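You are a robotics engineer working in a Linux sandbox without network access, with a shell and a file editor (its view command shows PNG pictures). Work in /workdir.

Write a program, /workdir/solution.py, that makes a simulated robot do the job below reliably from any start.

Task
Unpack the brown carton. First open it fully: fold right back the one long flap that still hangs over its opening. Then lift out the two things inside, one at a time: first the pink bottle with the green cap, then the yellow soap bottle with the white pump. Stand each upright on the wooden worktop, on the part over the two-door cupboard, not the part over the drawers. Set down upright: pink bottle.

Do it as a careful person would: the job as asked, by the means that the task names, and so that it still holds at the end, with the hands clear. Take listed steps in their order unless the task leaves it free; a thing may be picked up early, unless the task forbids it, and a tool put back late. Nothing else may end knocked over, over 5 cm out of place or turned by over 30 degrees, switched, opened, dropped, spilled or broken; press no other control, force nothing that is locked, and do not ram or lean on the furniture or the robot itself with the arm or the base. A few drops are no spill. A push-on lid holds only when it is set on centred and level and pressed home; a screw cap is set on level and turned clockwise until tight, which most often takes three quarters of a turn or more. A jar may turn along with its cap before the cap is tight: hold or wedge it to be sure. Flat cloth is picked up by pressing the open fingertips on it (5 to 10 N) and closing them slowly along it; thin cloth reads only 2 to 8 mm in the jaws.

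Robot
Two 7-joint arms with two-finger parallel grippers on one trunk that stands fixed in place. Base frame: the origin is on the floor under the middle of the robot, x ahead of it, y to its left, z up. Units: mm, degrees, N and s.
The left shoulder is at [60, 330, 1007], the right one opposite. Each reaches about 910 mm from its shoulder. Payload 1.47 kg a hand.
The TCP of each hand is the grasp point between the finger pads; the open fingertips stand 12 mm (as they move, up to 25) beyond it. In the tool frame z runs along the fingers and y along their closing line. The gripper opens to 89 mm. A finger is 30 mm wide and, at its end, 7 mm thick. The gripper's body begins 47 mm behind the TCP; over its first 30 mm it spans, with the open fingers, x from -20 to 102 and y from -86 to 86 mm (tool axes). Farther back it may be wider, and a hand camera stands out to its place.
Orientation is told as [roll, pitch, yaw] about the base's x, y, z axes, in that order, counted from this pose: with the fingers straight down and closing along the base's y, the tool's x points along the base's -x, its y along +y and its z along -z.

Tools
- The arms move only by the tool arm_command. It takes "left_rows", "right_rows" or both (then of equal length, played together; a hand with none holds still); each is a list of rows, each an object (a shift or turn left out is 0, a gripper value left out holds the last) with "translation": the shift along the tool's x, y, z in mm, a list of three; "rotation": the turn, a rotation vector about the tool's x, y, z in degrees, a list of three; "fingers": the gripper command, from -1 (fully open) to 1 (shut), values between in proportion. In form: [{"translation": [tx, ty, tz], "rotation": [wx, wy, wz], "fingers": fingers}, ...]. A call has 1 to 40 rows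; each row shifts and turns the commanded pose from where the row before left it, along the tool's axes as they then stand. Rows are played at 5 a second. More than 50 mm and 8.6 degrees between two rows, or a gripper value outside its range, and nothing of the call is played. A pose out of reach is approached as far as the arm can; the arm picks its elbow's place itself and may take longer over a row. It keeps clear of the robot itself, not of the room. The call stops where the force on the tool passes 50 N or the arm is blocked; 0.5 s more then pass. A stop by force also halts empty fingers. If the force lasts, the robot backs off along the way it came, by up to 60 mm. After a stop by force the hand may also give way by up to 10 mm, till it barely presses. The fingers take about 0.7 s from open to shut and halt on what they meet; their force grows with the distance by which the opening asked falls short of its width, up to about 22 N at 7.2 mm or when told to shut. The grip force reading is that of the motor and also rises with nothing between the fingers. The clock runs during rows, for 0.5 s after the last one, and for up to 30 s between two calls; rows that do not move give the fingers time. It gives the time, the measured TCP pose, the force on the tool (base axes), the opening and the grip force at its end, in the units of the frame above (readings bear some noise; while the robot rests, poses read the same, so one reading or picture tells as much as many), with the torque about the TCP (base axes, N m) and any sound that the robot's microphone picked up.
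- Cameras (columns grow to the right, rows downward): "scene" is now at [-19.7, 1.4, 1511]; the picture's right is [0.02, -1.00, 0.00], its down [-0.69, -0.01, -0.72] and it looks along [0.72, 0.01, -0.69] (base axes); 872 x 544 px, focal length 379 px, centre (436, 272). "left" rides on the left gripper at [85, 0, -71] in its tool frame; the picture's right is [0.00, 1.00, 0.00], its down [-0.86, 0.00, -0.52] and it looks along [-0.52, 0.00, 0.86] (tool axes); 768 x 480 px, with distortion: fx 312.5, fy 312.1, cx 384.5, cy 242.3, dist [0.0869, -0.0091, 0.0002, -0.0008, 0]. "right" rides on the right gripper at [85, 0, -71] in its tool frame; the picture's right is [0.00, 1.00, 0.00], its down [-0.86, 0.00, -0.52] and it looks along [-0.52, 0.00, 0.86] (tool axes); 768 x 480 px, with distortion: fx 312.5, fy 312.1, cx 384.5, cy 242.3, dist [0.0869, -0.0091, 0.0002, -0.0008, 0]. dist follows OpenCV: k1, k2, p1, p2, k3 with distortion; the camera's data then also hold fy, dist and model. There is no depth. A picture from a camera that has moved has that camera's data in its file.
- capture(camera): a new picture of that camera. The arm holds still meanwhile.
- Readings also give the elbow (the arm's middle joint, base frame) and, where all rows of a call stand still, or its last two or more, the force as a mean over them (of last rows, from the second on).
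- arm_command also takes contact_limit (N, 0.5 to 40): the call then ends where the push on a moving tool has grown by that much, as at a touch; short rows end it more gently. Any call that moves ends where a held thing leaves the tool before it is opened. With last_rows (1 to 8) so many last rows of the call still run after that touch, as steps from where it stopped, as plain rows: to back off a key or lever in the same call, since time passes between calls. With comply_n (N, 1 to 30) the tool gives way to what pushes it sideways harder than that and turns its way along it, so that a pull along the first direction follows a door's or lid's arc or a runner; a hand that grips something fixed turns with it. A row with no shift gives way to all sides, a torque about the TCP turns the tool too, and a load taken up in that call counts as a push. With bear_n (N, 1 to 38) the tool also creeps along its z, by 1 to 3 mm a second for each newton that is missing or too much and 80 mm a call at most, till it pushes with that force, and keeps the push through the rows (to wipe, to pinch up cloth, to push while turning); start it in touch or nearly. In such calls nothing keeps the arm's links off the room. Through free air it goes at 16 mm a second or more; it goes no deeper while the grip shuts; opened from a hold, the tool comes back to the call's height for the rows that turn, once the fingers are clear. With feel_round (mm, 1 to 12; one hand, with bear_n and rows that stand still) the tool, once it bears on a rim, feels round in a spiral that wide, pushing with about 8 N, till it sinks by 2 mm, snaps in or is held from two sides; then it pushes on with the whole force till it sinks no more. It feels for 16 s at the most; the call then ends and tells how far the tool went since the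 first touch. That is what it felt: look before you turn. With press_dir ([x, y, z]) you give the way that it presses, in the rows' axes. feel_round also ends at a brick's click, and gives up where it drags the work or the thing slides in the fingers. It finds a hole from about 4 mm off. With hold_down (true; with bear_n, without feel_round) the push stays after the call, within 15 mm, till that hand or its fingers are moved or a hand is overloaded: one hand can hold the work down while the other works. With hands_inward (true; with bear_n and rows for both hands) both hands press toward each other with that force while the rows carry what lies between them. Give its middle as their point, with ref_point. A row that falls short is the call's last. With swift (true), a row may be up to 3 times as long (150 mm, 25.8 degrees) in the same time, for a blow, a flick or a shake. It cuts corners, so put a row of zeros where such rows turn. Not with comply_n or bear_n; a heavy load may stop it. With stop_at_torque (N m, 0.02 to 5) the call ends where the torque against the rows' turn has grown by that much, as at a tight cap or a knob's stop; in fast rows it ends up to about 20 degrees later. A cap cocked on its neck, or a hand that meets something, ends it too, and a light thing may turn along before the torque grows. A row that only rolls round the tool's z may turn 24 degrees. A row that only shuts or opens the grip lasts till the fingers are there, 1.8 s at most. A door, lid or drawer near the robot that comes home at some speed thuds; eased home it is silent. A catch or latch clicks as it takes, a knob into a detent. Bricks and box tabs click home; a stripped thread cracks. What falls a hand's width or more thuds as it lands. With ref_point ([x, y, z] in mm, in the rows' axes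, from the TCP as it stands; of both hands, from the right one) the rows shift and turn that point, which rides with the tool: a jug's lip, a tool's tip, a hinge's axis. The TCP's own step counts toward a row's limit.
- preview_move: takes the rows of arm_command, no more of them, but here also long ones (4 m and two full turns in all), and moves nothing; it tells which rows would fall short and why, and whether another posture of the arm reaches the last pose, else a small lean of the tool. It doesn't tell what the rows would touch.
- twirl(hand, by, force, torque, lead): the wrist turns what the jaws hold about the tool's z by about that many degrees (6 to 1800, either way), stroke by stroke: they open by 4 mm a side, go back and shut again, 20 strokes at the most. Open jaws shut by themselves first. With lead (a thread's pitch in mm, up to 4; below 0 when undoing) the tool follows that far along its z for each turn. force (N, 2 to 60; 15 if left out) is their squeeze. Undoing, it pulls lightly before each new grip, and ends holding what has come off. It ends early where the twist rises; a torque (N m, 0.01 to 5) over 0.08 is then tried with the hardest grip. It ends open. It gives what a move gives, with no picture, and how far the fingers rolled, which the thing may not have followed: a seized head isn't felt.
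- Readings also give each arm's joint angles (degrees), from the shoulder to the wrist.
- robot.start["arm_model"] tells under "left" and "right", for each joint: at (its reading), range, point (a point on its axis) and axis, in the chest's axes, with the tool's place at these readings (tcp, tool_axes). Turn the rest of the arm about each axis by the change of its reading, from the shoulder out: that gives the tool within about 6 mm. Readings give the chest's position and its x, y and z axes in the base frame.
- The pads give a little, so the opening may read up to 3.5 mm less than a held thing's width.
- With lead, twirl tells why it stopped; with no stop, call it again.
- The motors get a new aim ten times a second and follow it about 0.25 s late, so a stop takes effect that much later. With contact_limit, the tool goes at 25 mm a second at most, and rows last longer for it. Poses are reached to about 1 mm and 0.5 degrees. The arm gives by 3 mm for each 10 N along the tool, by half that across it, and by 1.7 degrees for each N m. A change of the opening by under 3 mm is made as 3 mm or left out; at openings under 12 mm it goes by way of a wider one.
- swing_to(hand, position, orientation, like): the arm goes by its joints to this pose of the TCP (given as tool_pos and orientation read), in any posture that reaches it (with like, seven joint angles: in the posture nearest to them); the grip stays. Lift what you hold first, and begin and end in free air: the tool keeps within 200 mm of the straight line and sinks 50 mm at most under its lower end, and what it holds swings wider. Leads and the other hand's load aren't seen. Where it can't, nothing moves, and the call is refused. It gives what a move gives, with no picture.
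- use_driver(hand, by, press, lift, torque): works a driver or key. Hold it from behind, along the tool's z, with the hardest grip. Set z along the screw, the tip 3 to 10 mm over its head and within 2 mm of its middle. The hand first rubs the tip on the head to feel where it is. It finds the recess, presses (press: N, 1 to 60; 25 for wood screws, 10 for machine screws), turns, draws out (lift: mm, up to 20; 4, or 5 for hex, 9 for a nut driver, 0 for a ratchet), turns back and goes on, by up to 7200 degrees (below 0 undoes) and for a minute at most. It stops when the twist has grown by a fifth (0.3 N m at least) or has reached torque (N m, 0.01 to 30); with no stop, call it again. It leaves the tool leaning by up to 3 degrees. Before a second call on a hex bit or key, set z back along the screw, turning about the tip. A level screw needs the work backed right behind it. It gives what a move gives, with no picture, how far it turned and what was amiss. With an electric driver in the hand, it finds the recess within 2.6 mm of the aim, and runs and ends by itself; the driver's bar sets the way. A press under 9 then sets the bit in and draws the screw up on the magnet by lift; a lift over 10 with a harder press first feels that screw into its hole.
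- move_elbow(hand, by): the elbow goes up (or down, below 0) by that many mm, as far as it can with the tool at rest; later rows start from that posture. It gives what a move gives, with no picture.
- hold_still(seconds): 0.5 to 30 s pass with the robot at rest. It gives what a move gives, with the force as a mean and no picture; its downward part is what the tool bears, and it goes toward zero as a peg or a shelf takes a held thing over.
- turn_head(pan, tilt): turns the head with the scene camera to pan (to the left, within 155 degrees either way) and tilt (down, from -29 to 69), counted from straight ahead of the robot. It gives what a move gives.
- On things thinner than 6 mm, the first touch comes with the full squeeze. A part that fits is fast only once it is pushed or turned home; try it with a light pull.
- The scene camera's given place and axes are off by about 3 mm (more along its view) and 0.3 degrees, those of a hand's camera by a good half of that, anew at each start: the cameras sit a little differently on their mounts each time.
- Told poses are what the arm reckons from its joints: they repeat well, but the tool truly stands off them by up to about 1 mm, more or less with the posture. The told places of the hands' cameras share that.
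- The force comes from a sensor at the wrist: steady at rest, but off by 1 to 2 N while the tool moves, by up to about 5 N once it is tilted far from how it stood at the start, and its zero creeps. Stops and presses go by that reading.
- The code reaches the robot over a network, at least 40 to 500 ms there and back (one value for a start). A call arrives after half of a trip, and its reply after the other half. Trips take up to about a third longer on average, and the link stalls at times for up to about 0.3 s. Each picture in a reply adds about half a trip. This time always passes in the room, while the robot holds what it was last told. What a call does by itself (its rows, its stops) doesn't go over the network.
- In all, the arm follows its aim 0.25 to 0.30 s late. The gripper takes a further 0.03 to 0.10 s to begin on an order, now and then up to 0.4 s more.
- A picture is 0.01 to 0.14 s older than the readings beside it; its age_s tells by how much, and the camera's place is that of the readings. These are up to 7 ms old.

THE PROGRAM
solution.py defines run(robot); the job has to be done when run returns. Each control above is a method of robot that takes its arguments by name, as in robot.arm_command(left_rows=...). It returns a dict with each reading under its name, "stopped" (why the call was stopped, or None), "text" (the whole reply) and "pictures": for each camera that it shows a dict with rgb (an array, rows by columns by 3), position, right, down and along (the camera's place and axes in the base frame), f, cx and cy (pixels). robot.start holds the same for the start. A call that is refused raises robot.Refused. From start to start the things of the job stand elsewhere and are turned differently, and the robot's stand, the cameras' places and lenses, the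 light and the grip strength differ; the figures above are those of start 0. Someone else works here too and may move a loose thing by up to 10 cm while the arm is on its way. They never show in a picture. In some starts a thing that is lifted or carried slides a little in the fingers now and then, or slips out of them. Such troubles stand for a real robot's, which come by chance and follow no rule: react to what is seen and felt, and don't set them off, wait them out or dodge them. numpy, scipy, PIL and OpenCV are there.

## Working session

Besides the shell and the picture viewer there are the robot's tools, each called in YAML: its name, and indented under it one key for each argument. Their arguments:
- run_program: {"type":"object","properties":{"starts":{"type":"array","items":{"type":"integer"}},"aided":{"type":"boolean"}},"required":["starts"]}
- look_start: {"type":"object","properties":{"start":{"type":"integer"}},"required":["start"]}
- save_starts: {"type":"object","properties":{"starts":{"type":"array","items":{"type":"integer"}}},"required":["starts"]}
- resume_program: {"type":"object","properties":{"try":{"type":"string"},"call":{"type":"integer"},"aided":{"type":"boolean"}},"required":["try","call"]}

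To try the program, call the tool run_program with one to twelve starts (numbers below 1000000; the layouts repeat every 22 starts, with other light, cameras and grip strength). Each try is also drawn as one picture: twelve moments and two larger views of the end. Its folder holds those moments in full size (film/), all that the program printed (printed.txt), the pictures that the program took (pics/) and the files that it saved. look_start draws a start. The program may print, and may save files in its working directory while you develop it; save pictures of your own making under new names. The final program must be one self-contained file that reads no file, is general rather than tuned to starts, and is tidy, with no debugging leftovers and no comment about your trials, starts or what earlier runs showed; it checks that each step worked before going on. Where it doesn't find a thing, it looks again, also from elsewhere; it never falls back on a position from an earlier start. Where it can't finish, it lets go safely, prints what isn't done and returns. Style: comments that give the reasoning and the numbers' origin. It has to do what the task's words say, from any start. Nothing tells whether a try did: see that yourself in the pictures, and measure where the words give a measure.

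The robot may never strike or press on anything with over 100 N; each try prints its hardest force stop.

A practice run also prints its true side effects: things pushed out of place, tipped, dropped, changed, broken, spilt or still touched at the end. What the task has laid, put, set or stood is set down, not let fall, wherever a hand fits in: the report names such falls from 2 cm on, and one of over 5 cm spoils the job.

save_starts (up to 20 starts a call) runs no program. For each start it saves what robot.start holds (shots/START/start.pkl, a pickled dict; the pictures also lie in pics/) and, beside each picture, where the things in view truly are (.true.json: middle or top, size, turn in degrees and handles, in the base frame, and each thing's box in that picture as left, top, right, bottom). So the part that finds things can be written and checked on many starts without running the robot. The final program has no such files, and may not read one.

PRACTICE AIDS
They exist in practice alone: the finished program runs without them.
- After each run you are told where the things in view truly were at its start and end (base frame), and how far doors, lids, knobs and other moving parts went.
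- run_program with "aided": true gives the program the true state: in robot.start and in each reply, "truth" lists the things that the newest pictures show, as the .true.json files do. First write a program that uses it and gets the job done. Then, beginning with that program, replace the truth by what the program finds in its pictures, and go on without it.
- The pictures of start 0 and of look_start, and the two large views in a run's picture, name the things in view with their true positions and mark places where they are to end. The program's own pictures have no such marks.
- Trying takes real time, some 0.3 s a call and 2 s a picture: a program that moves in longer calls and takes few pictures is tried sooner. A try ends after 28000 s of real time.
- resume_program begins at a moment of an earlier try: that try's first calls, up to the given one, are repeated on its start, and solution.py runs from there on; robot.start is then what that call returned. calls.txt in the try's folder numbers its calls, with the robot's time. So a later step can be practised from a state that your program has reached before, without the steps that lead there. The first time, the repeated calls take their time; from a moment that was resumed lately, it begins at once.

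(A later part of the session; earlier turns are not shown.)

View /tmp/v.png

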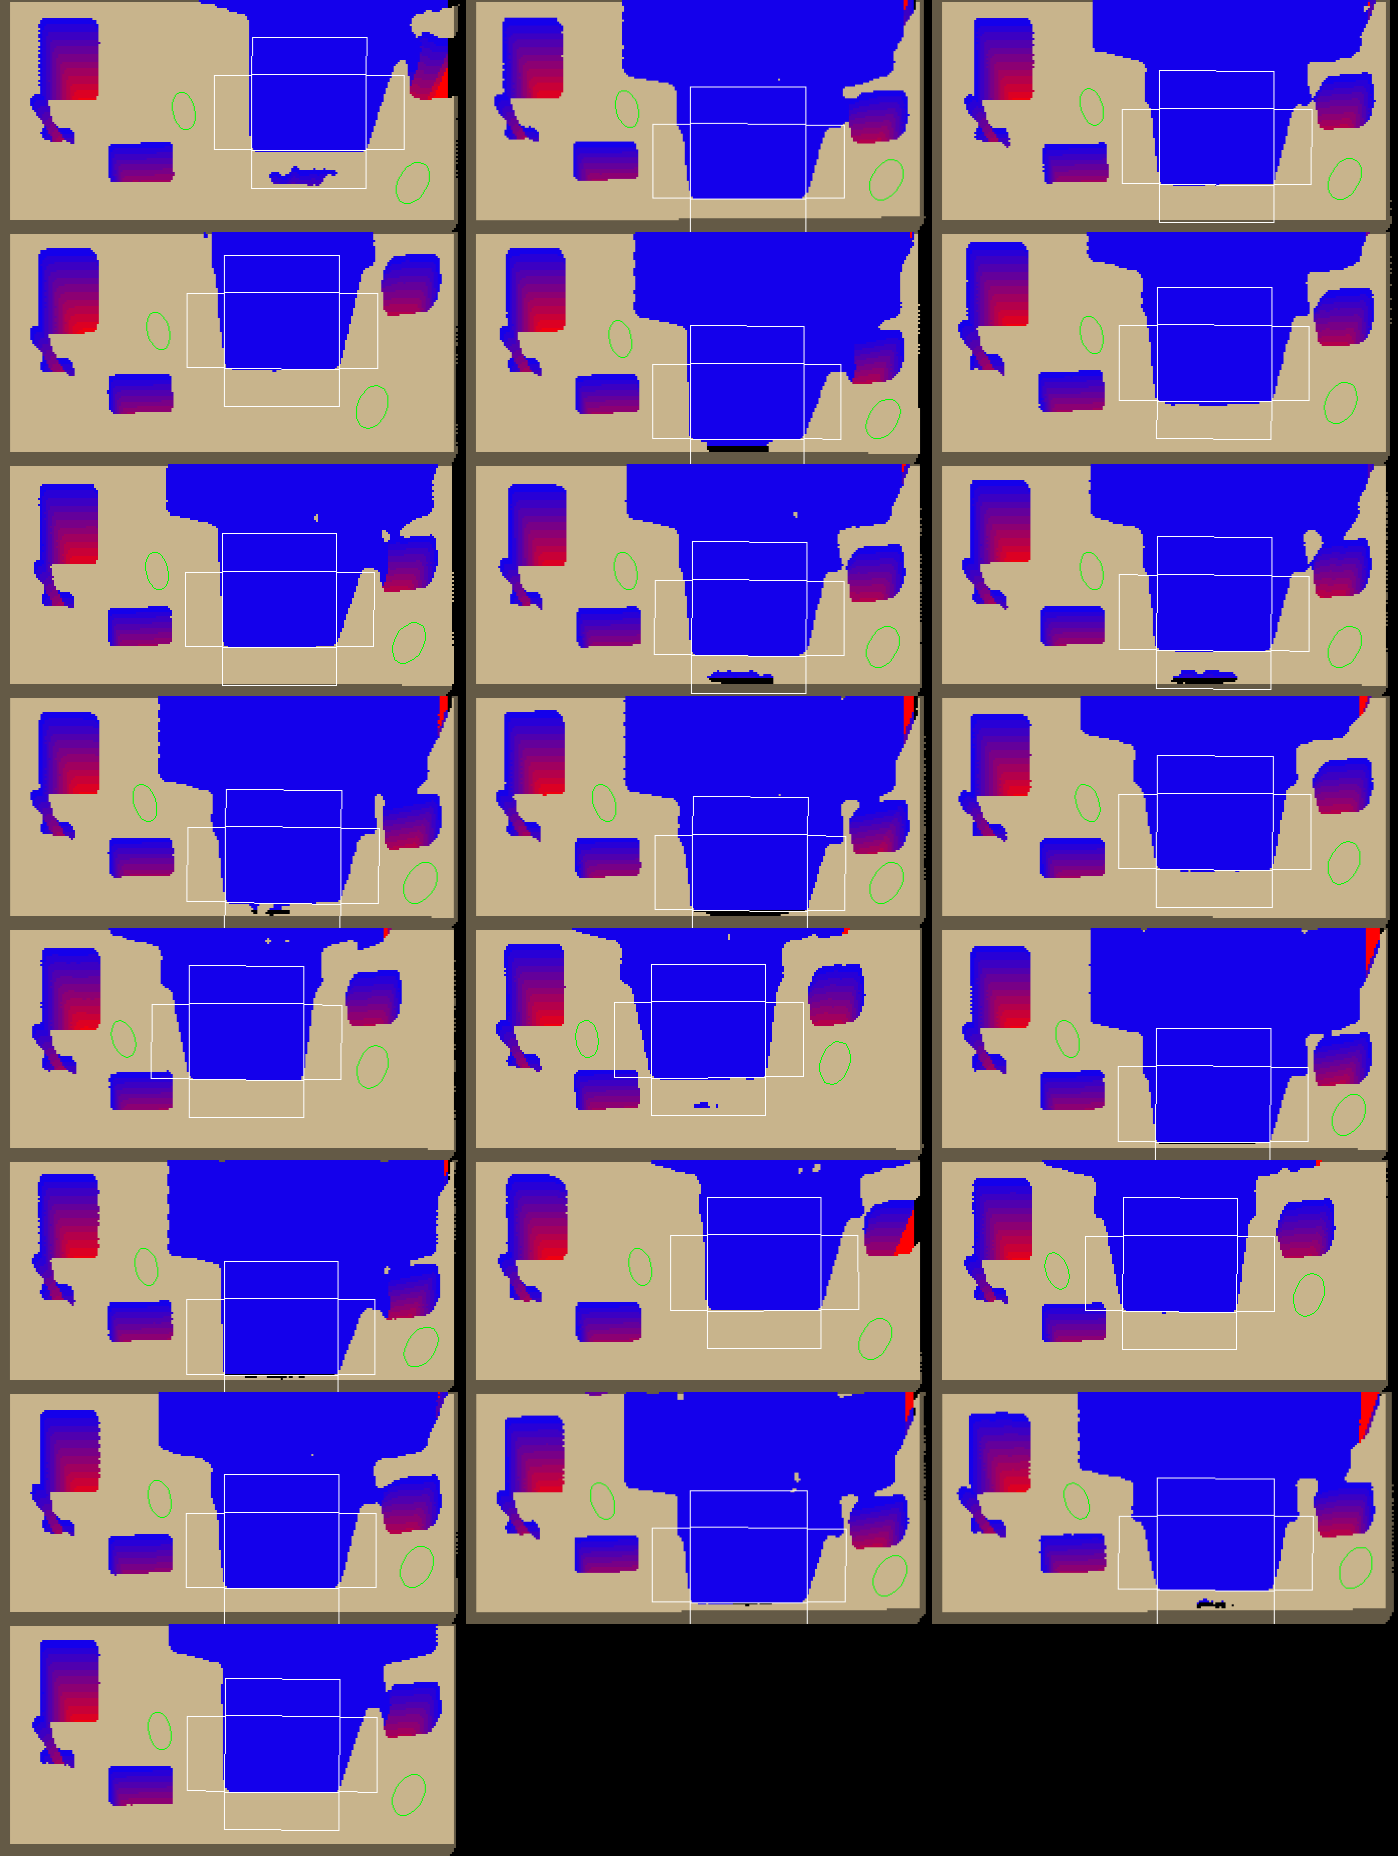

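```bash
cd /workdir && ls src dev && wc -l src/* && cat dev/build.sh && cat src/a_*.py
```

```text
dev:
aided1.py
aided2.py
aided3.py
brief.sh
build.sh
cam.py
clear.py
dropdata.py
dropdata2.py
droptest.py
exp1.py
exp2.py
exp3.py
kin.py
lib0.py
logwrap.py
mont.py
off.py
pr.sh
replay1.py
replay2.py
sh.py
solution_009.py
solution_017.py
src_017
src_026
src_027
src_028
src_029
summ.py
t0.py
toppletest.py

src:
a_head.py
b_view.py
c_find.py
d_arm.py
e_job.py
  274 src/a_head.py
  162 src/b_view.py
  289 src/c_find.py
  379 src/d_arm.py
  497 src/e_job.py
 1601 total
#!/bin/bash
cd /workdir; python - "$@" <<'P'
import glob,sys
parts=[open(f).read().strip('\n') for f in sorted(glob.glob('src/[a-e]_*.py'))]
s='\n\n\n'.join(parts)+'\n'
for f in sys.argv[1:]: s+=open(f'dev/{f}.py').read()
open('solution.py','w').write(s);compile(s,'solution.py','exec');print(len(s.split('\n')),'lines')
P
"""Open the carton, lift out its two bottles and stand them on the worktop over the cupboard.

The head camera gives the overview (carton, worktop, free places), the hand cameras the last
millimetres. Things are found by fitting the outline of a simple solid model to a colour mask.
Lengths are in mm and angles in degrees, in the base frame unless a comment says otherwise.
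"""
from contextlib import suppress
from dataclasses import dataclass, replace
from itertools import islice, product

import cv2
import numpy as np
from scipy.optimize import minimize
from scipy.spatial.transform import Rotation

UP = np.array([0.0, 0.0, 1.0])
SIDE = {"left": 1.0, "right": -1.0}
USUAL_WORKTOP = 870.0      # only where the search begins: the carton's foot gives the height


class GiveUp(Exception):
    """A step can't be finished safely."""


class Fell(GiveUp):
    """A bottle has slipped out of the fingers on its way to the worktop."""


# ---------------------------------------------------------------------------------------------
# Geometry
# ---------------------------------------------------------------------------------------------

def unit(v):
    return v / max(np.linalg.norm(v), 1e-9)


def wrap(angle):
    return (angle + 180.0) % 360.0 - 180.0


def bearing(v):
    return np.degrees(np.arctan2(v[1], v[0]))


def turn(axis, angle):
    return Rotation.from_rotvec(np.asarray(axis, float) * np.radians(angle)).as_matrix()


def tool_axes(heading, tilt):
    """Fingers tilted from straight down toward a heading, closing level, the camera on top."""
    return turn(UP, heading) @ turn([0, -1, 0], tilt) @ np.diag([1.0, -1.0, -1.0])


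def box(xs, ys, zs):
    return np.array([[x, y, z] for x in xs for y in ys for z in zs], float)


def ring(half_x, half_y, z):
    a = np.linspace(0, 2 * np.pi, 24, endpoint=False)
    return np.column_stack([half_x * np.cos(a), half_y * np.sin(a), np.full(a.size, float(z))])


def drum(*sections):
    """A convex solid through level ellipses, each (half x, half y, height)."""
    return np.vstack([ring(*section) for section in sections])


def box_distance(points, middle, half, axes=np.eye(3)):
    d = np.abs((points - middle) @ axes) - half
    return np.linalg.norm(np.maximum(d, 0), axis=1) + np.minimum(d.max(axis=1), 0)


# ---------------------------------------------------------------------------------------------
# Models of the hand, the carton and the bottles: lists of convex solids, given by their corners
# ---------------------------------------------------------------------------------------------

def finger_solids(opening):
    """Both fingers with their links, in the tool frame, as measured from the side.

    The links swing outward and the tips draw back as the jaws open.
    """
    stations = [0, 32, 48, 89]
    tip = np.interp(opening, stations, [24, 25, 24, 12])
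    knuckle = np.interp(opening, stations, [50, 64.5, 71, 86])
    knuckle_z = np.interp(opening, stations, [-38, -42, -47, -66])
    h = opening / 2
    pad = [(h, tip), (h + 7, tip), (h + 12.5, tip - 10), (h + 12.5, tip - 40), (h, tip - 40)]
    link = [(h, tip - 40), (h + 12.5, tip - 40), (knuckle, knuckle_z), (48, knuckle_z - 25),
            (h / 2 + 3, -47)]
    return [np.array([[x, side * y, z] for y, z in profile for x in (-half, half)])
            for side in (-1, 1) for profile, half in ((pad, 15), (link, 11))]


def hand_points(opening):
    """Points 4 mm apart on the edges and diagonals of the whole hand, for clearance checks."""
    body = np.vstack([box((-22, 22), (-46, 46), [-47]), box((-38, 38), (-48, 48), [-180])])
    camera = box((72, 105), (-20, 20), (-100, -64))
    housing = box((-62, -30), (-20, 20), (-120, -82))
    points = []
    for solid in finger_solids(opening) + [body, camera, housing]:
        for i, a in enumerate(solid):
            for b in solid[:i]:
                points.append(np.linspace(a, b, int(np.linalg.norm(a - b) / 4) + 2))
    return np.unique(np.round(np.vstack(points) / 2) * 2, axis=0)


@dataclass
class Carton:
    """The carton's pose. Its own x runs across it toward the hanging flap, its y along it."""
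    x: float
    y: float
    z: float                # of its foot, so also of the worktop
    yaw: float
    flap: float             # the hanging flap: 0 is shut, OPEN is folded right back

    HALF_X, HALF_Y, RIM = 76.5, 114.0, 182.0     # outer size 153 x 228 x 182
    FLAP, OPEN = 76.0, 170.0                     # a flap is half the carton's width long
    FLOOR = 5.0                                  # the bottom flaps, on which the bottles stand
    TOP = 198.0                                  # the tips of the open flaps

    @property
    def foot(self):
        return np.array([self.x, self.y, self.z])

    @property
    def axes(self):
        return turn(UP, self.yaw)

    def to_base(self, points):
        return np.asarray(points, float) @ self.axes.T + self.foot

    def to_own(self, points):
        return (points - self.foot) @ self.axes

    def flaps(self):
        """Each flap as (middle of its hinge, its direction, the hinge's direction, half width)."""
        found = []
        for out, reach, half, z, angle in (
                ((1, 0, 0), self.HALF_X, self.HALF_Y, self.RIM + 2, self.flap),
                ((-1, 0, 0), self.HALF_X, self.HALF_Y, self.RIM + 2, self.OPEN),
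                ((0, 1, 0), self.HALF_Y, self.HALF_X - 2, self.RIM - 2, self.OPEN),
                ((0, -1, 0), self.HALF_Y, self.HALF_X - 2, self.RIM - 2, self.OPEN)):
            out, a = np.array(out, float), np.radians(angle)
            found.append((out * reach + z * UP, np.sin(a) * UP - np.cos(a) * out,
                          np.array([-out[1], out[0], 0.0]), half))
        return found

    def solids(self):
        parts = [box((-self.HALF_X, self.HALF_X), (-self.HALF_Y, self.HALF_Y), (0, self.RIM))]
        for hinge, along, across, half in self.flaps():
            parts.append([hinge + r * along + s * across
                          for r in (0, self.FLAP) for s in (-half, half)])
        return [self.to_base(part) for part in parts]

    def distance(self, points):
        """Distance of points from the walls and flaps, all of 3 mm board."""
        own = self.to_own(points)
        folded = np.column_stack([np.abs(own[:, :2]), own[:, 2]])
        mid = self.RIM / 2
        found = [box_distance(folded, [self.HALF_X - 1.5, 0, mid], [1.5, self.HALF_Y, mid + 1]),
                 box_distance(folded, [0, self.HALF_Y - 1.5, mid], [self.HALF_X, 1.5, mid])]
        for hinge, along, across, half in self.flaps():
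            axes = np.column_stack([along, across, np.cross(along, across)])
            found.append(box_distance(own, hinge + along * self.FLAP / 2,
                                      [self.FLAP / 2, half, 1.5], axes))
        return np.min(found, axis=0)

    def contains(self, point):
        x, y, _ = self.to_own(point)
        return abs(x) < self.HALF_X and abs(y) < self.HALF_Y


@dataclass
class Kind:
    """A bottle in its own frame: origin under its middle, x along the wide side of its body."""
    name: str
    height: float
    top_colour: str
    top: list               # solids of the cap or pump
    body_colour: str
    body: list
    half_length: float      # of its foot
    half_width: float


def _nozzle():
    """The pump's spout: 8 mm thick, 45 long, drooping at its end, 215 degrees from the x axis."""
    ball = drum((2.5, 2.5, -3), (3.8, 3.8, 0), (2.5, 2.5, 3))
    root, bend, end = NOZZLE
    return [np.vstack([ball + root, ball + bend]), np.vstack([ball + bend, ball + end])]


NOZZLE = np.array([[0, 0, 163], [34, 0, 163], [41.5, 0, 157]]) @ turn(UP, 215).T

PINK = Kind(
    name="pink bottle", height=205.0, half_length=38.0, half_width=22.0,
    top_colour="green",
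    top=[drum((20, 20, 176), (20, 20, 205)), box((-6, 6), (-24.5, -19), (194, 199))],
    body_colour="pink",
    body=[drum((36, 20, 0), (38, 22, 6), (38, 22, 130), (30, 21, 155), (19, 19, 176))])

SOAP = Kind(
    name="soap bottle", height=168.0, half_length=46.0, half_width=31.0,
    top_colour="white",
    top=[drum((15, 15, 119), (15, 15, 136)), drum((5, 5, 136), (5, 5, 158)),
         drum((12, 12, 158), (12, 12, 166), (10, 10, 168))] + _nozzle(),
    body_colour="yellow",
    body=[drum((42, 27, 2), (44, 29, 10), (43, 28, 60), (36, 25, 92))])


@dataclass
class Bottle:
    """Where a bottle is: the middle of its foot and its axes."""
    kind: Kind
    foot: np.ndarray
    axes: np.ndarray

    def to_base(self, points):
        return np.asarray(points, float) @ self.axes.T + self.foot

    @property
    def top(self):
        return [self.to_base(solid) for solid in self.kind.top]

    @property
    def body(self):
        return [self.to_base(solid) for solid in self.kind.body]

    @property
    def yaw(self):
        return bearing(self.axes[:, 0])

    @property
    def tilt(self):
        return np.degrees(np.arccos(np.clip(self.axes[2, 2], -1, 1)))


def slid(bottle, slide, swing, height, closing):
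    """A bottle, pinched at that height, after it has slid down and swung about the closing line.

    Between two flat pads it can do little else.
    """
    pinch, swung = bottle.to_base(height * UP), turn(closing, swing)
    return Bottle(bottle.kind, pinch + swung @ (bottle.to_base(-slide * UP) - pinch),
                  swung @ bottle.axes)


@dataclass
class Lie:
    """A way in which a fallen bottle comes to rest, and how it's then pinched from above."""
    kind: Kind
    roll: float             # about its own axis: at 0 it rests on its narrow edge
    slope: float            # of that axis: 90 if it has landed on its foot
    height: float = 0.0     # of the pinched point, along the axis
    width: float = 0.0      # of the part that is pinched
    leans: tuple = ()       # of the fingers: over its top (below 0) or over its body
    cants: tuple = ()       # of the fingers, to its sides

    def bottle(self, state):
        """A state is x and y of the foot, z of the lowest point, the axis' heading and slope."""
        x, y, z, heading, slope = state
        axes = turn(UP, heading) @ turn([0, 1, 0], 90 - slope) @ turn(UP, self.roll)
        return Bottle(self.kind, np.array([x, y, z - (self.kind.body[0] @ axes[2]).min()]), axes)


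# The leans end where the hand would meet the worktop, the bottle's shoulder or the spout. On its
# edge the pink bottle has its tab to one side, so it's taken under the cap. The soap bottle
# tapers, so it lies with its pump a little down.
LIES = [Lie(PINK, 90, 0, 190, 40, (-60, -45, -30, -15, -1, 1, 15, 30), (0, 18, -18)),
        Lie(PINK, 0, 0, 150, 43, (-60, -45, -30, -15, -1, 1, 15), (0,)),
        Lie(SOAP, -90, -5, 131, 30, (-20, -1, 1, 20), (0, 18, -18)),
        Lie(SOAP, 90, -5, 131, 30, (-20, -1, 1, 20), (0, 18, -18)),
        Lie(PINK, 0, 90),
        Lie(SOAP, 0, 90)]
```

```bash
cd /workdir && cat src/b_*.py
```

```text
# ---------------------------------------------------------------------------------------------
# Pictures
# ---------------------------------------------------------------------------------------------

# Log colour ratios don't change with brightness, and a colour cast only shifts them. With the
# cast taken out, "warm" (red over blue) is about 0 on white, 0.27 on the wood and 0.65 on the
# board; "green" (green over the mean of the two others) is near 0 on all three.
WOOD_WARM, WOOD_GREEN = 0.27, 0.04


def ramp(value, low, high):
    """A soft threshold: 0 at low, 1 at high; either may be the greater."""
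    return np.clip((value - low) / (high - low), 0, 1)


class View:
    """One picture, without lens distortion, with its camera and its colour measures."""

    def __init__(self, picture, cast=None):
        rgb = np.asarray(picture["rgb"])
        self.origin = np.array(picture["position"], float)
        self.axes = np.column_stack([picture[k] for k in ("right", "down", "along")]).astype(float)
        self.focal = np.array([picture["f"], picture.get("fy", picture["f"])], float)
        self.centre = np.array([picture["cx"], picture["cy"]], float)
        self.valid = np.ones(rgb.shape[:2], np.float32)
        if picture.get("dist") is not None:
            k = np.array([[self.focal[0], 0, self.centre[0]], [0, self.focal[1], self.centre[1]],
                          [0, 0, 1]])
            dist = np.array(picture["dist"], float)
            rgb = cv2.undistort(rgb, k, dist)
            self.valid = cv2.erode(cv2.undistort(self.valid, k, dist), np.ones((5, 5)))
        # The blur and the 3 grey levels added keep grain in dark parts from counting as colour.
        log = np.log(cv2.GaussianBlur(rgb.astype(np.float32), (0, 0), 0.8) + 3)
        self.light = log.mean(axis=2)
        self.warm = log[..., 0] - log[..., 2]
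        self.green = log[..., 1] - (log[..., 0] + log[..., 2]) / 2
        self.cast = self._cast() if cast is None else cast
        self.warm -= self.cast[0]
        self.green -= self.cast[1]

    def _cast(self):
        """The camera's colour cast, from the commonest colour at worktop height: the wood."""
        points = grid(np.arange(520, 1000, 5.0), np.arange(-400, 700, 5.0), USUAL_WORKTOP)
        seen = self.sample(self.valid, points) > 0.99
        warm, green = self.sample(self.warm, points)[seen], self.sample(self.green, points)[seen]
        levels = np.arange(0.0, 0.5, 0.01)
        level = levels[np.argmax([np.sum(np.abs(warm - x) < 0.05) for x in levels])]
        wood = np.abs(warm - level) < 0.08
        if wood.sum() < 200:
            return 0.0, 0.0
        return float(np.median(warm[wood])) - WOOD_WARM, float(np.median(green[wood])) - WOOD_GREEN

    def project(self, points):
        p = (np.asarray(points, float) - self.origin) @ self.axes
        pixels = p[..., :2] / np.maximum(p[..., 2:], 5.0) * self.focal + self.centre
        return np.clip(pixels, -5000, 5000)

    def on_level(self, pixel, z):
        """The point at height z that is seen at this pixel."""
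        ray = self.axes @ np.append((np.asarray(pixel) - self.centre) / self.focal, 1.0)
        return self.origin + ray * (z - self.origin[2]) / min(ray[2], -1e-3)

    def sample(self, layer, points):
        """A layer of the picture at a two-dimensional array of points; 0 outside the picture."""
        pixels = self.project(points).astype(np.float32)
        return cv2.remap(layer, pixels[..., 0], pixels[..., 1], cv2.INTER_LINEAR)

    def draw(self, solids, window=None, behind=()):
        """How far the solids show in each pixel (0 to 255), standing behind some others."""
        left, top, right, bottom = window or (0, 0, *self.valid.shape[::-1])
        canvas = np.zeros((bottom - top, right - left), np.uint8)
        for group, value in ((solids, 255), (behind, 0)):
            for solid in group:
                corners = np.round((self.project(solid) - (left, top)) * 16).astype(np.int32)
                cv2.fillConvexPoly(canvas, cv2.convexHull(corners), value, cv2.LINE_AA, 4)
        return canvas

    def window(self, solids, margin):
        pixels = self.project(np.vstack(solids))
        size = np.array(self.valid.shape[::-1])
        low = np.clip(pixels.min(axis=0) - margin, 0, size - 2).astype(int)
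        high = np.clip(pixels.max(axis=0) + margin, low + 2, size).astype(int)
        return (*low.tolist(), *high.tolist())

    def hide(self, solids, margin=3):
        """Pixels on these solids tell nothing about what lies behind them."""
        hidden = cv2.dilate(self.draw(solids), np.ones((2 * margin + 1,) * 2, np.uint8))
        self.valid = self.valid * (hidden == 0)

    def mask(self, colour):
        """How surely each pixel has that colour, from 0 to 1."""
        warm, green = self.warm, self.green
        if colour == "board":
            return ramp(warm, 0.40, 0.54) * ramp(green, 0.32, 0.22)
        if colour == "wood":
            return (ramp(np.abs(warm - WOOD_WARM - 0.03), 0.19, 0.13)
                    * ramp(np.abs(green - WOOD_GREEN), 0.12, 0.07))
        if colour == "green":
            return ramp(green - 0.5 * np.maximum(warm, 0), 0.18, 0.38)
        if colour == "pink":
            return ramp(green, -0.07, -0.17) * ramp(warm, 0.65, 0.5) * ramp(warm, -0.15, 0.0)
        if colour == "yellow":
            return ramp(warm, 0.7, 1.0) * ramp(green, 0.22, 0.36)
        # White: colourless and, unlike the black fingers, not far darker than the board.
        board = self.light[(self.mask("board") > 0.5) & (self.valid > 0)]
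        level = np.percentile(board, 80) if board.size else np.median(self.light)
        return (ramp(warm, 0.30, 0.10) * ramp(np.abs(green), 0.2, 0.12)
                * ramp(self.light, level - 0.8, level - 0.3))

    def blobs(self, mask, least=30):
        """(area, middle pixel) of the patches in a mask, the largest first."""
        binary = (mask * self.valid > 0.5).astype(np.uint8)
        binary = cv2.morphologyEx(binary, cv2.MORPH_OPEN, np.ones((3, 3), np.uint8))
        _, _, stats, middles = cv2.connectedComponentsWithStats(binary)
        found = [(s[cv2.CC_STAT_AREA], m) for s, m in zip(stats[1:], middles[1:])]
        return sorted((f for f in found if f[0] >= least), key=lambda f: -f[0])


def grid(xs, ys, z):
    """Points of a level grid, rows by x and columns by y."""
    x, y = np.meshgrid(xs, ys, indexing="ij")
    return np.dstack([x, y, np.full(x.shape, float(z))])


class Match:
    """Scores solids against a colour mask inside a window of one picture."""

    def __init__(self, view, mask, solids, margin):
        self.view, self.window = view, view.window(solids, margin)
        left, top, right, bottom = self.window
        self.valid = view.valid[top:bottom, left:right]
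        # Outlines are drawn most of a pixel too wide, which would push every fit farther away.
        cross = cv2.getStructuringElement(cv2.MORPH_CROSS, (3, 3))
        self.mask = cv2.dilate(mask[top:bottom, left:right], cross) * self.valid
        self.votes = ((2 * self.mask - self.valid) / 255).astype(np.float32).ravel()
        self.area = max(float((view.draw(solids, self.window) / 255 * self.valid).sum()), 50.0)

    def score(self, solids, behind=()):
        """Covered pixels of the colour less those of other colours, as a share of the area."""
        cover = self.view.draw(solids, self.window, behind).ravel().astype(np.float32)
        return float(cover @ self.votes) / self.area

    def quality(self, solids, behind=()):
        """Overlap over union of model and mask, counted up to 8 pixels round the model."""
        cover = self.view.draw(solids, self.window, behind)
        near = cv2.dilate(cover, np.ones((17, 17), np.uint8)) > 0
        cover = cover / 255 * self.valid
        union = np.maximum(cover, self.mask * near).sum()
        return float(np.minimum(cover, self.mask).sum() / max(union, 50.0))


def climb(score, start, steps, rounds=2):
    """Maximise a score. Restarts with smaller steps keep the simplex from stalling on pixels."""
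    best, steps = np.array(start, float), np.array(steps, float)
    simplex = np.vstack([np.zeros(best.size), np.eye(best.size)])
    for _ in range(rounds):
        result = minimize(lambda u: -score(best + u * steps), simplex[0], method="Nelder-Mead",
                          options=dict(initial_simplex=simplex, xatol=0.03, fatol=1.0, maxfev=300))
        best, steps = best + result.x * steps, -steps / 3
    return best
```

```bash
cd /workdir && cat src/c_*.py
```

```text
# ---------------------------------------------------------------------------------------------
# Finding the carton and the bottles
# ---------------------------------------------------------------------------------------------

# Overlap over union below which a fit isn't believed. A true carton, cap or pump gives over 0.9.
# A body gives about 0.8, as labels and highlights lack its colour.
GOOD_CARTON, GOOD_TOP, GOOD_BODY = 0.8, 0.72, 0.66
# The same for a fallen bottle's score over its whole area, which is about 0.6 with the label up.
GOOD_FALLEN = 0.38


def carton_quality(view, carton):
    """How well the carton's outline fits, from 0 to 1. Its dark opening isn't counted."""
    opening = carton.to_base(box((-carton.HALF_X, carton.HALF_X), (-carton.HALF_Y, carton.HALF_Y),
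                                 [carton.RIM]))
    mask = np.maximum(view.mask("board"), view.draw([opening]) / np.float32(255))
    return Match(view, mask, carton.solids(), 10).quality(carton.solids())


def fit_carton(views, guess, steps):
    """Refine a carton. steps maps the fields that may change to the size of their likely error."""
    matches = [Match(view, view.mask("board"), guess.solids(), 70) for view in views]

    def changed(values):
        return replace(guess, **dict(zip(steps, values)))

    def score(values):
        solids = changed(values).solids()
        return sum(match.score(solids) for match in matches)

    return changed(climb(score, [getattr(guess, k) for k in steps], list(steps.values()), 3))


def fit_flap(views, carton):
    """Measure the flap's angle. From one side two angles look alike, so it takes two pictures."""
    matches = [Match(view, view.mask("board"), carton.solids(), 70) for view in views]
    tried = [replace(carton, flap=angle) for angle in range(24, 181, 3)]
    return max(tried, key=lambda c: sum(match.score(c.solids()) for match in matches))


def find_carton(view, like):
    """The carton in one picture, with height and flap like the given one's; None if not seen."""
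    best, best_quality = None, GOOD_CARTON
    for _, pixel in view.blobs(view.mask("board"), least=800)[:3]:
        x, y, _ = view.on_level(pixel, like.z + 0.7 * like.RIM)
        if not 300 < x < 1200 or abs(y) > 800:
            continue
        for yaw in (0, -25, 25):
            carton = fit_carton([view], replace(like, x=x, y=y, yaw=yaw), dict(x=30, y=30, yaw=10))
            quality = carton_quality(view, carton)
            if quality > best_quality:
                best, best_quality = carton, quality
            if best_quality > 0.9:
                return best
    return best


def fit_top(views, guess, any_yaw=False):
    """Refine a standing bottle's place and turn on its cap or pump; gives (bottle, quality)."""
    kind = guess.kind
    tops = [Match(view, view.mask(kind.top_colour), guess.top, 40) for view in views]

    def changed(values):
        x, y, yaw = values
        return Bottle(kind, guess.foot + (x, y, 0), turn(UP, yaw) @ guess.axes)

    def score(values):
        top = changed(values).top
        return sum(match.score(top) for match in tops)

    best = climb(score, [0, 0, 0], [4, 4, 6])
    if any_yaw:
        # A tab or a spout draws the fit only from nearby, so try the whole circle. The tab is
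        # tiny, so the oval body has a say too.
        body = Match(views[0], views[0].mask(kind.body_colour), changed(best).body, 40)
        circle = [(best[0], best[1], yaw) for yaw in range(-180, 180, 6)]
        best = max(circle, key=lambda v: score(v) + body.score(changed(v).body, changed(v).top))
        best = climb(score, best, [3, 3, 4])
    bottle = changed(best)
    return bottle, min(match.quality(bottle.top) for match in tops)


def find_bottle(view, kind, carton):
    """The bottle of this kind that stands in the carton; None if it isn't seen."""
    floor = carton.z + carton.FLOOR
    best, best_quality = None, GOOD_TOP
    for _, pixel in view.blobs(view.mask(kind.top_colour)):
        crown = view.on_level(pixel, floor + kind.height - 8)     # a patch's middle lies lower
        if carton.contains(crown):
            guess = Bottle(kind, np.array([crown[0], crown[1], floor]), carton.axes)
            bottle, quality = fit_top([view], guess, any_yaw=True)
            if quality > best_quality:
                best, best_quality = bottle, quality
    return best


def fit_held(view, as_taken, height, closing):
    """How a held bottle has slid and swung since it was taken; gives (slide, swing, quality)."""
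    match = Match(view, view.mask(as_taken.kind.body_colour), as_taken.body, 40)

    def score(values):
        bottle = slid(as_taken, *values, height, closing)
        return match.score(bottle.body, bottle.top)

    start = max(([s, a] for s in (0, 15, 30) for a in range(-24, 25, 4)), key=score)
    slide, swing = climb(score, start, [6, 2])
    bottle = slid(as_taken, slide, swing, height, closing)
    return slide, swing, match.quality(bottle.body, bottle.top)


def fit_sunk(view, expected):
    """How far a top lies under its expected place, by its size in the holding hand's picture."""
    match = Match(view, view.mask(expected.kind.top_colour), expected.top, 40)

    def score(shift):
        return match.score(replace(expected, foot=expected.to_base(shift)).top)

    return -climb(score, [0, 0, -10], [1.5, 1.5, 8], 3)[2]


def stands(view, expected):
    """Does the bottle's body show upright at about this place?"""
    match = Match(view, view.mask(expected.kind.body_colour), expected.body, 60)

    def shifted(values):
        bottle = replace(expected, foot=expected.foot + (*values, 0))
        return bottle.body, bottle.top

    best = climb(lambda values: match.score(*shifted(values)), [0, 0], [10, 10])
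    return np.linalg.norm(best) < 30 and match.quality(*shifted(best)) > 0.5


def fit_fallen(view, lie, pixel, z):
    """Fit a bottle that rests like this about a pixel; gives (score, state)."""
    kind = lie.kind
    middle = 0.4 * kind.height * np.cos(np.radians(lie.slope))

    def state(values):
        x, y, heading = values
        return np.array([*((x, y) - middle * turn(UP, heading)[:2, 0]), z, heading, lie.slope])

    x, y, _ = view.on_level(pixel, z + 0.4 * kind.height - 0.6 * middle)
    guess = lie.bottle(state((x, y, 0)))
    # A patch over 70 pixels wide, such as the pale floor, is no part of a bottle but may hide one.
    white, top_colour = (mask - 0.5 * cv2.morphologyEx(mask, cv2.MORPH_OPEN, np.ones((71, 71)))
                         for mask in (view.mask("white"), view.mask(kind.top_colour)))
    # White may be the label, or something else: it counts for little either way.
    body_colour = np.maximum(view.mask(kind.body_colour), 0.6 * white)
    body, top = (Match(view, mask, guess.body, 200) for mask in (body_colour, top_colour))

    def score(values):
        """In pixels, so that different lies can be compared."""
        bottle = lie.bottle(state(values))
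        return body.area * (body.score(bottle.body, bottle.top) + top.score(bottle.top))

    starts = [max(product((x - 40, x, x + 40), (y - 40, y, y + 40), [heading]), key=score)
              for heading in range(0, 360, 45)]
    best = max((climb(score, start, [15, 15, 15], 3) for start in starts), key=score)
    return score(best), state(best)


def find_fallen(view, kind, z):
    """A bottle loose on the worktop, as (lie, state); None if it doesn't show well."""
    fits = [(*fit_fallen(view, lie, pixel, z), lie) for lie in LIES if lie.kind is kind
            for _, pixel in view.blobs(view.mask(kind.body_colour), least=300)[:2]]
    if not fits:
        return None
    score, state, lie = max(fits, key=lambda fit: fit[0])
    bottle = lie.bottle(state)
    share = score / max(np.count_nonzero(view.draw(bottle.body + bottle.top)), 1)
    return (lie, state) if share > GOOD_FALLEN else None


# ---------------------------------------------------------------------------------------------
# The worktop
# ---------------------------------------------------------------------------------------------

SLAB, OVERHANG = 42.0, 20.0        # the worktop's thickness, and its lip beyond the doors


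def front_edge(view, z):
    """The worktop's front edge as the line x = offset + slope * y; None if it isn't seen.

    What shows best is the slab's lower edge, where the white fronts turn into wood.
    """
    wood, xs = view.mask("wood"), np.arange(300, 800, 2.0)
    found = []
    for slope in np.arange(-0.2, 0.21, 0.01):
        points = grid(xs, np.arange(-450, 650, 10.0), z - SLAB)
        points[..., 0] += slope * points[..., 1]
        share = view.sample(wood, points).mean(axis=1)
        rise = share[6:] - share[:-6]
        found.append((rise.max(), xs[3 + rise.argmax()], slope))
    rise, offset, slope = max(found)
    return (offset, slope) if rise > 0.3 else None


def cupboard_span(view, z, edge):
    """The two ends (y) of the two-door cupboard; None if it isn't seen.

    Its middle lies between two upright handles close together, which drawers don't have. The next
    gap that runs down the whole front is where it ends, and its other door is as wide.
    """
    ys, depths = np.arange(-800, 900, 3.0), np.arange(80, 600, 6.0)
    y, depth = np.meshgrid(ys, depths)
    light = view.sample(view.light, np.dstack([edge[0] + OVERHANG + edge[1] * y, y, z - depth]))
    lines = cv2.morphologyEx(light, cv2.MORPH_BLACKHAT, np.ones((1, 9), np.uint8))
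    lines = cv2.dilate(lines, np.ones((1, 3), np.uint8))
    gaps = np.percentile(lines, 30, axis=0)
    upper, lower = lines[depths < 250], lines[depths > 350]
    handles = np.percentile(upper, 30, axis=0) - np.median(lower, axis=0)
    apart = ys[None, :] - ys[:, None]
    pairs = np.minimum(handles[None, :], handles[:, None]) * ((apart > 50) & (apart < 160))
    first, second = np.unravel_index(pairs.argmax(), pairs.shape)
    middle = (ys[first] + ys[second]) / 2
    gaps = gaps * (np.abs(np.abs(ys - middle) - 425) < 175)       # a door is 250 to 600 wide
    if pairs.max() < 0.1 or gaps.max() < 0.03:
        return None
    half = abs(ys[gaps.argmax()] - middle)
    return middle - half, middle + half


class Worktop:
    """A map of the worktop over the cupboard: where the wood is bare, how high things may stand."""

    CELL, DEPTH = 4.0, 440.0       # the arms don't reach farther back than that

    def __init__(self, z, edge, span):
        self.z = z
        front = edge[0] + edge[1] * np.array(span)
        self.points = grid(np.arange(front.min() - 20, front.max() + self.DEPTH, self.CELL),
                           np.arange(span[0] - 20, span[1] + 20, self.CELL), z)
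        x, y = self.points[..., 0], self.points[..., 1]
        # How far each cell lies from the front edge and the two ends.
        self.setback = np.min([x - edge[0] - edge[1] * y, y - span[0], span[1] - y], axis=0)
        self.inside = (self.setback > 0) & (x < x.max())
        self.bare = np.zeros(x.shape, bool)
        self.height = np.zeros(x.shape, np.float32)

    def update(self, view, known):
        """Take in a picture from the head, with some known solids; what is hidden is kept."""
        wood = cv2.medianBlur(view.mask("wood"), 5)
        seen = view.sample(view.valid, self.points) > 0.99
        self.bare[seen] = view.sample(wood, self.points)[seen] > 0.5
        # A thing ends below the first line of sight over it that meets wood or a known solid.
        past = np.maximum(wood, cv2.dilate(view.draw(known), np.ones((9, 9))) / np.float32(255))
        # The edges are known to about 15 mm, and what shows beyond them doesn't stand there.
        standing, height = (self.setback > 15) & ~self.bare, np.zeros_like(self.height)
        for level in range(10, 320, 10):
            height[standing] = level
            standing = standing & (view.sample(past, self.points + level * UP) < 0.5)
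        self.height[seen] = height[seen]

    def flatten(self, points):
        """Note that a bottle lies here, so that the patches under it are flat or have gone.

        From one side a flat card looks as high as it's long. Nothing flat here is 160 mm long.
        """
        _, patches = cv2.connectedComponents((self.widened() > 0).astype(np.uint8))
        self.height[np.isin(patches, patches[self.cells(points)]) & (self.height < 160)] = 0

    def block(self, point):
        """Note that something was felt here."""
        self.inside &= np.linalg.norm(self.points - point, axis=2) > 50

    def cells(self, points):
        index = np.round((points[..., :2] - self.points[0, 0, :2]) / self.CELL).astype(int)
        index = np.clip(index, 0, np.array(self.bare.shape) - 1)
        return index[..., 0], index[..., 1]

    def bears(self, point):
        """Could a bottle's middle lie there? If not, it's seen on the floor beyond an edge."""
        return np.linalg.norm((self.points[self.cells(point)] - point)[:2]) < 20

    def room(self, carton):
        """Each cell's distance from the nearest thing, edge or overhanging flap."""
        free = (self.bare & self.inside).astype(np.uint8)
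        for solid in carton.solids():
            rows, columns = self.cells(solid)
            cv2.fillConvexPoly(free, cv2.convexHull(np.int32(np.column_stack([columns, rows]))), 0)
        return cv2.distanceTransform(free, cv2.DIST_L2, cv2.DIST_MASK_PRECISE) * self.CELL

    def widened(self):
        """The heights, with each thing taken 12 mm wider all round."""
        return cv2.dilate(self.height, np.ones((7, 7), np.uint8))

    def headroom(self, points):
        """How far the lowest of these points stays over the things there."""
        return float(np.min(points[:, 2] - self.z - self.widened()[self.cells(points)]))
```

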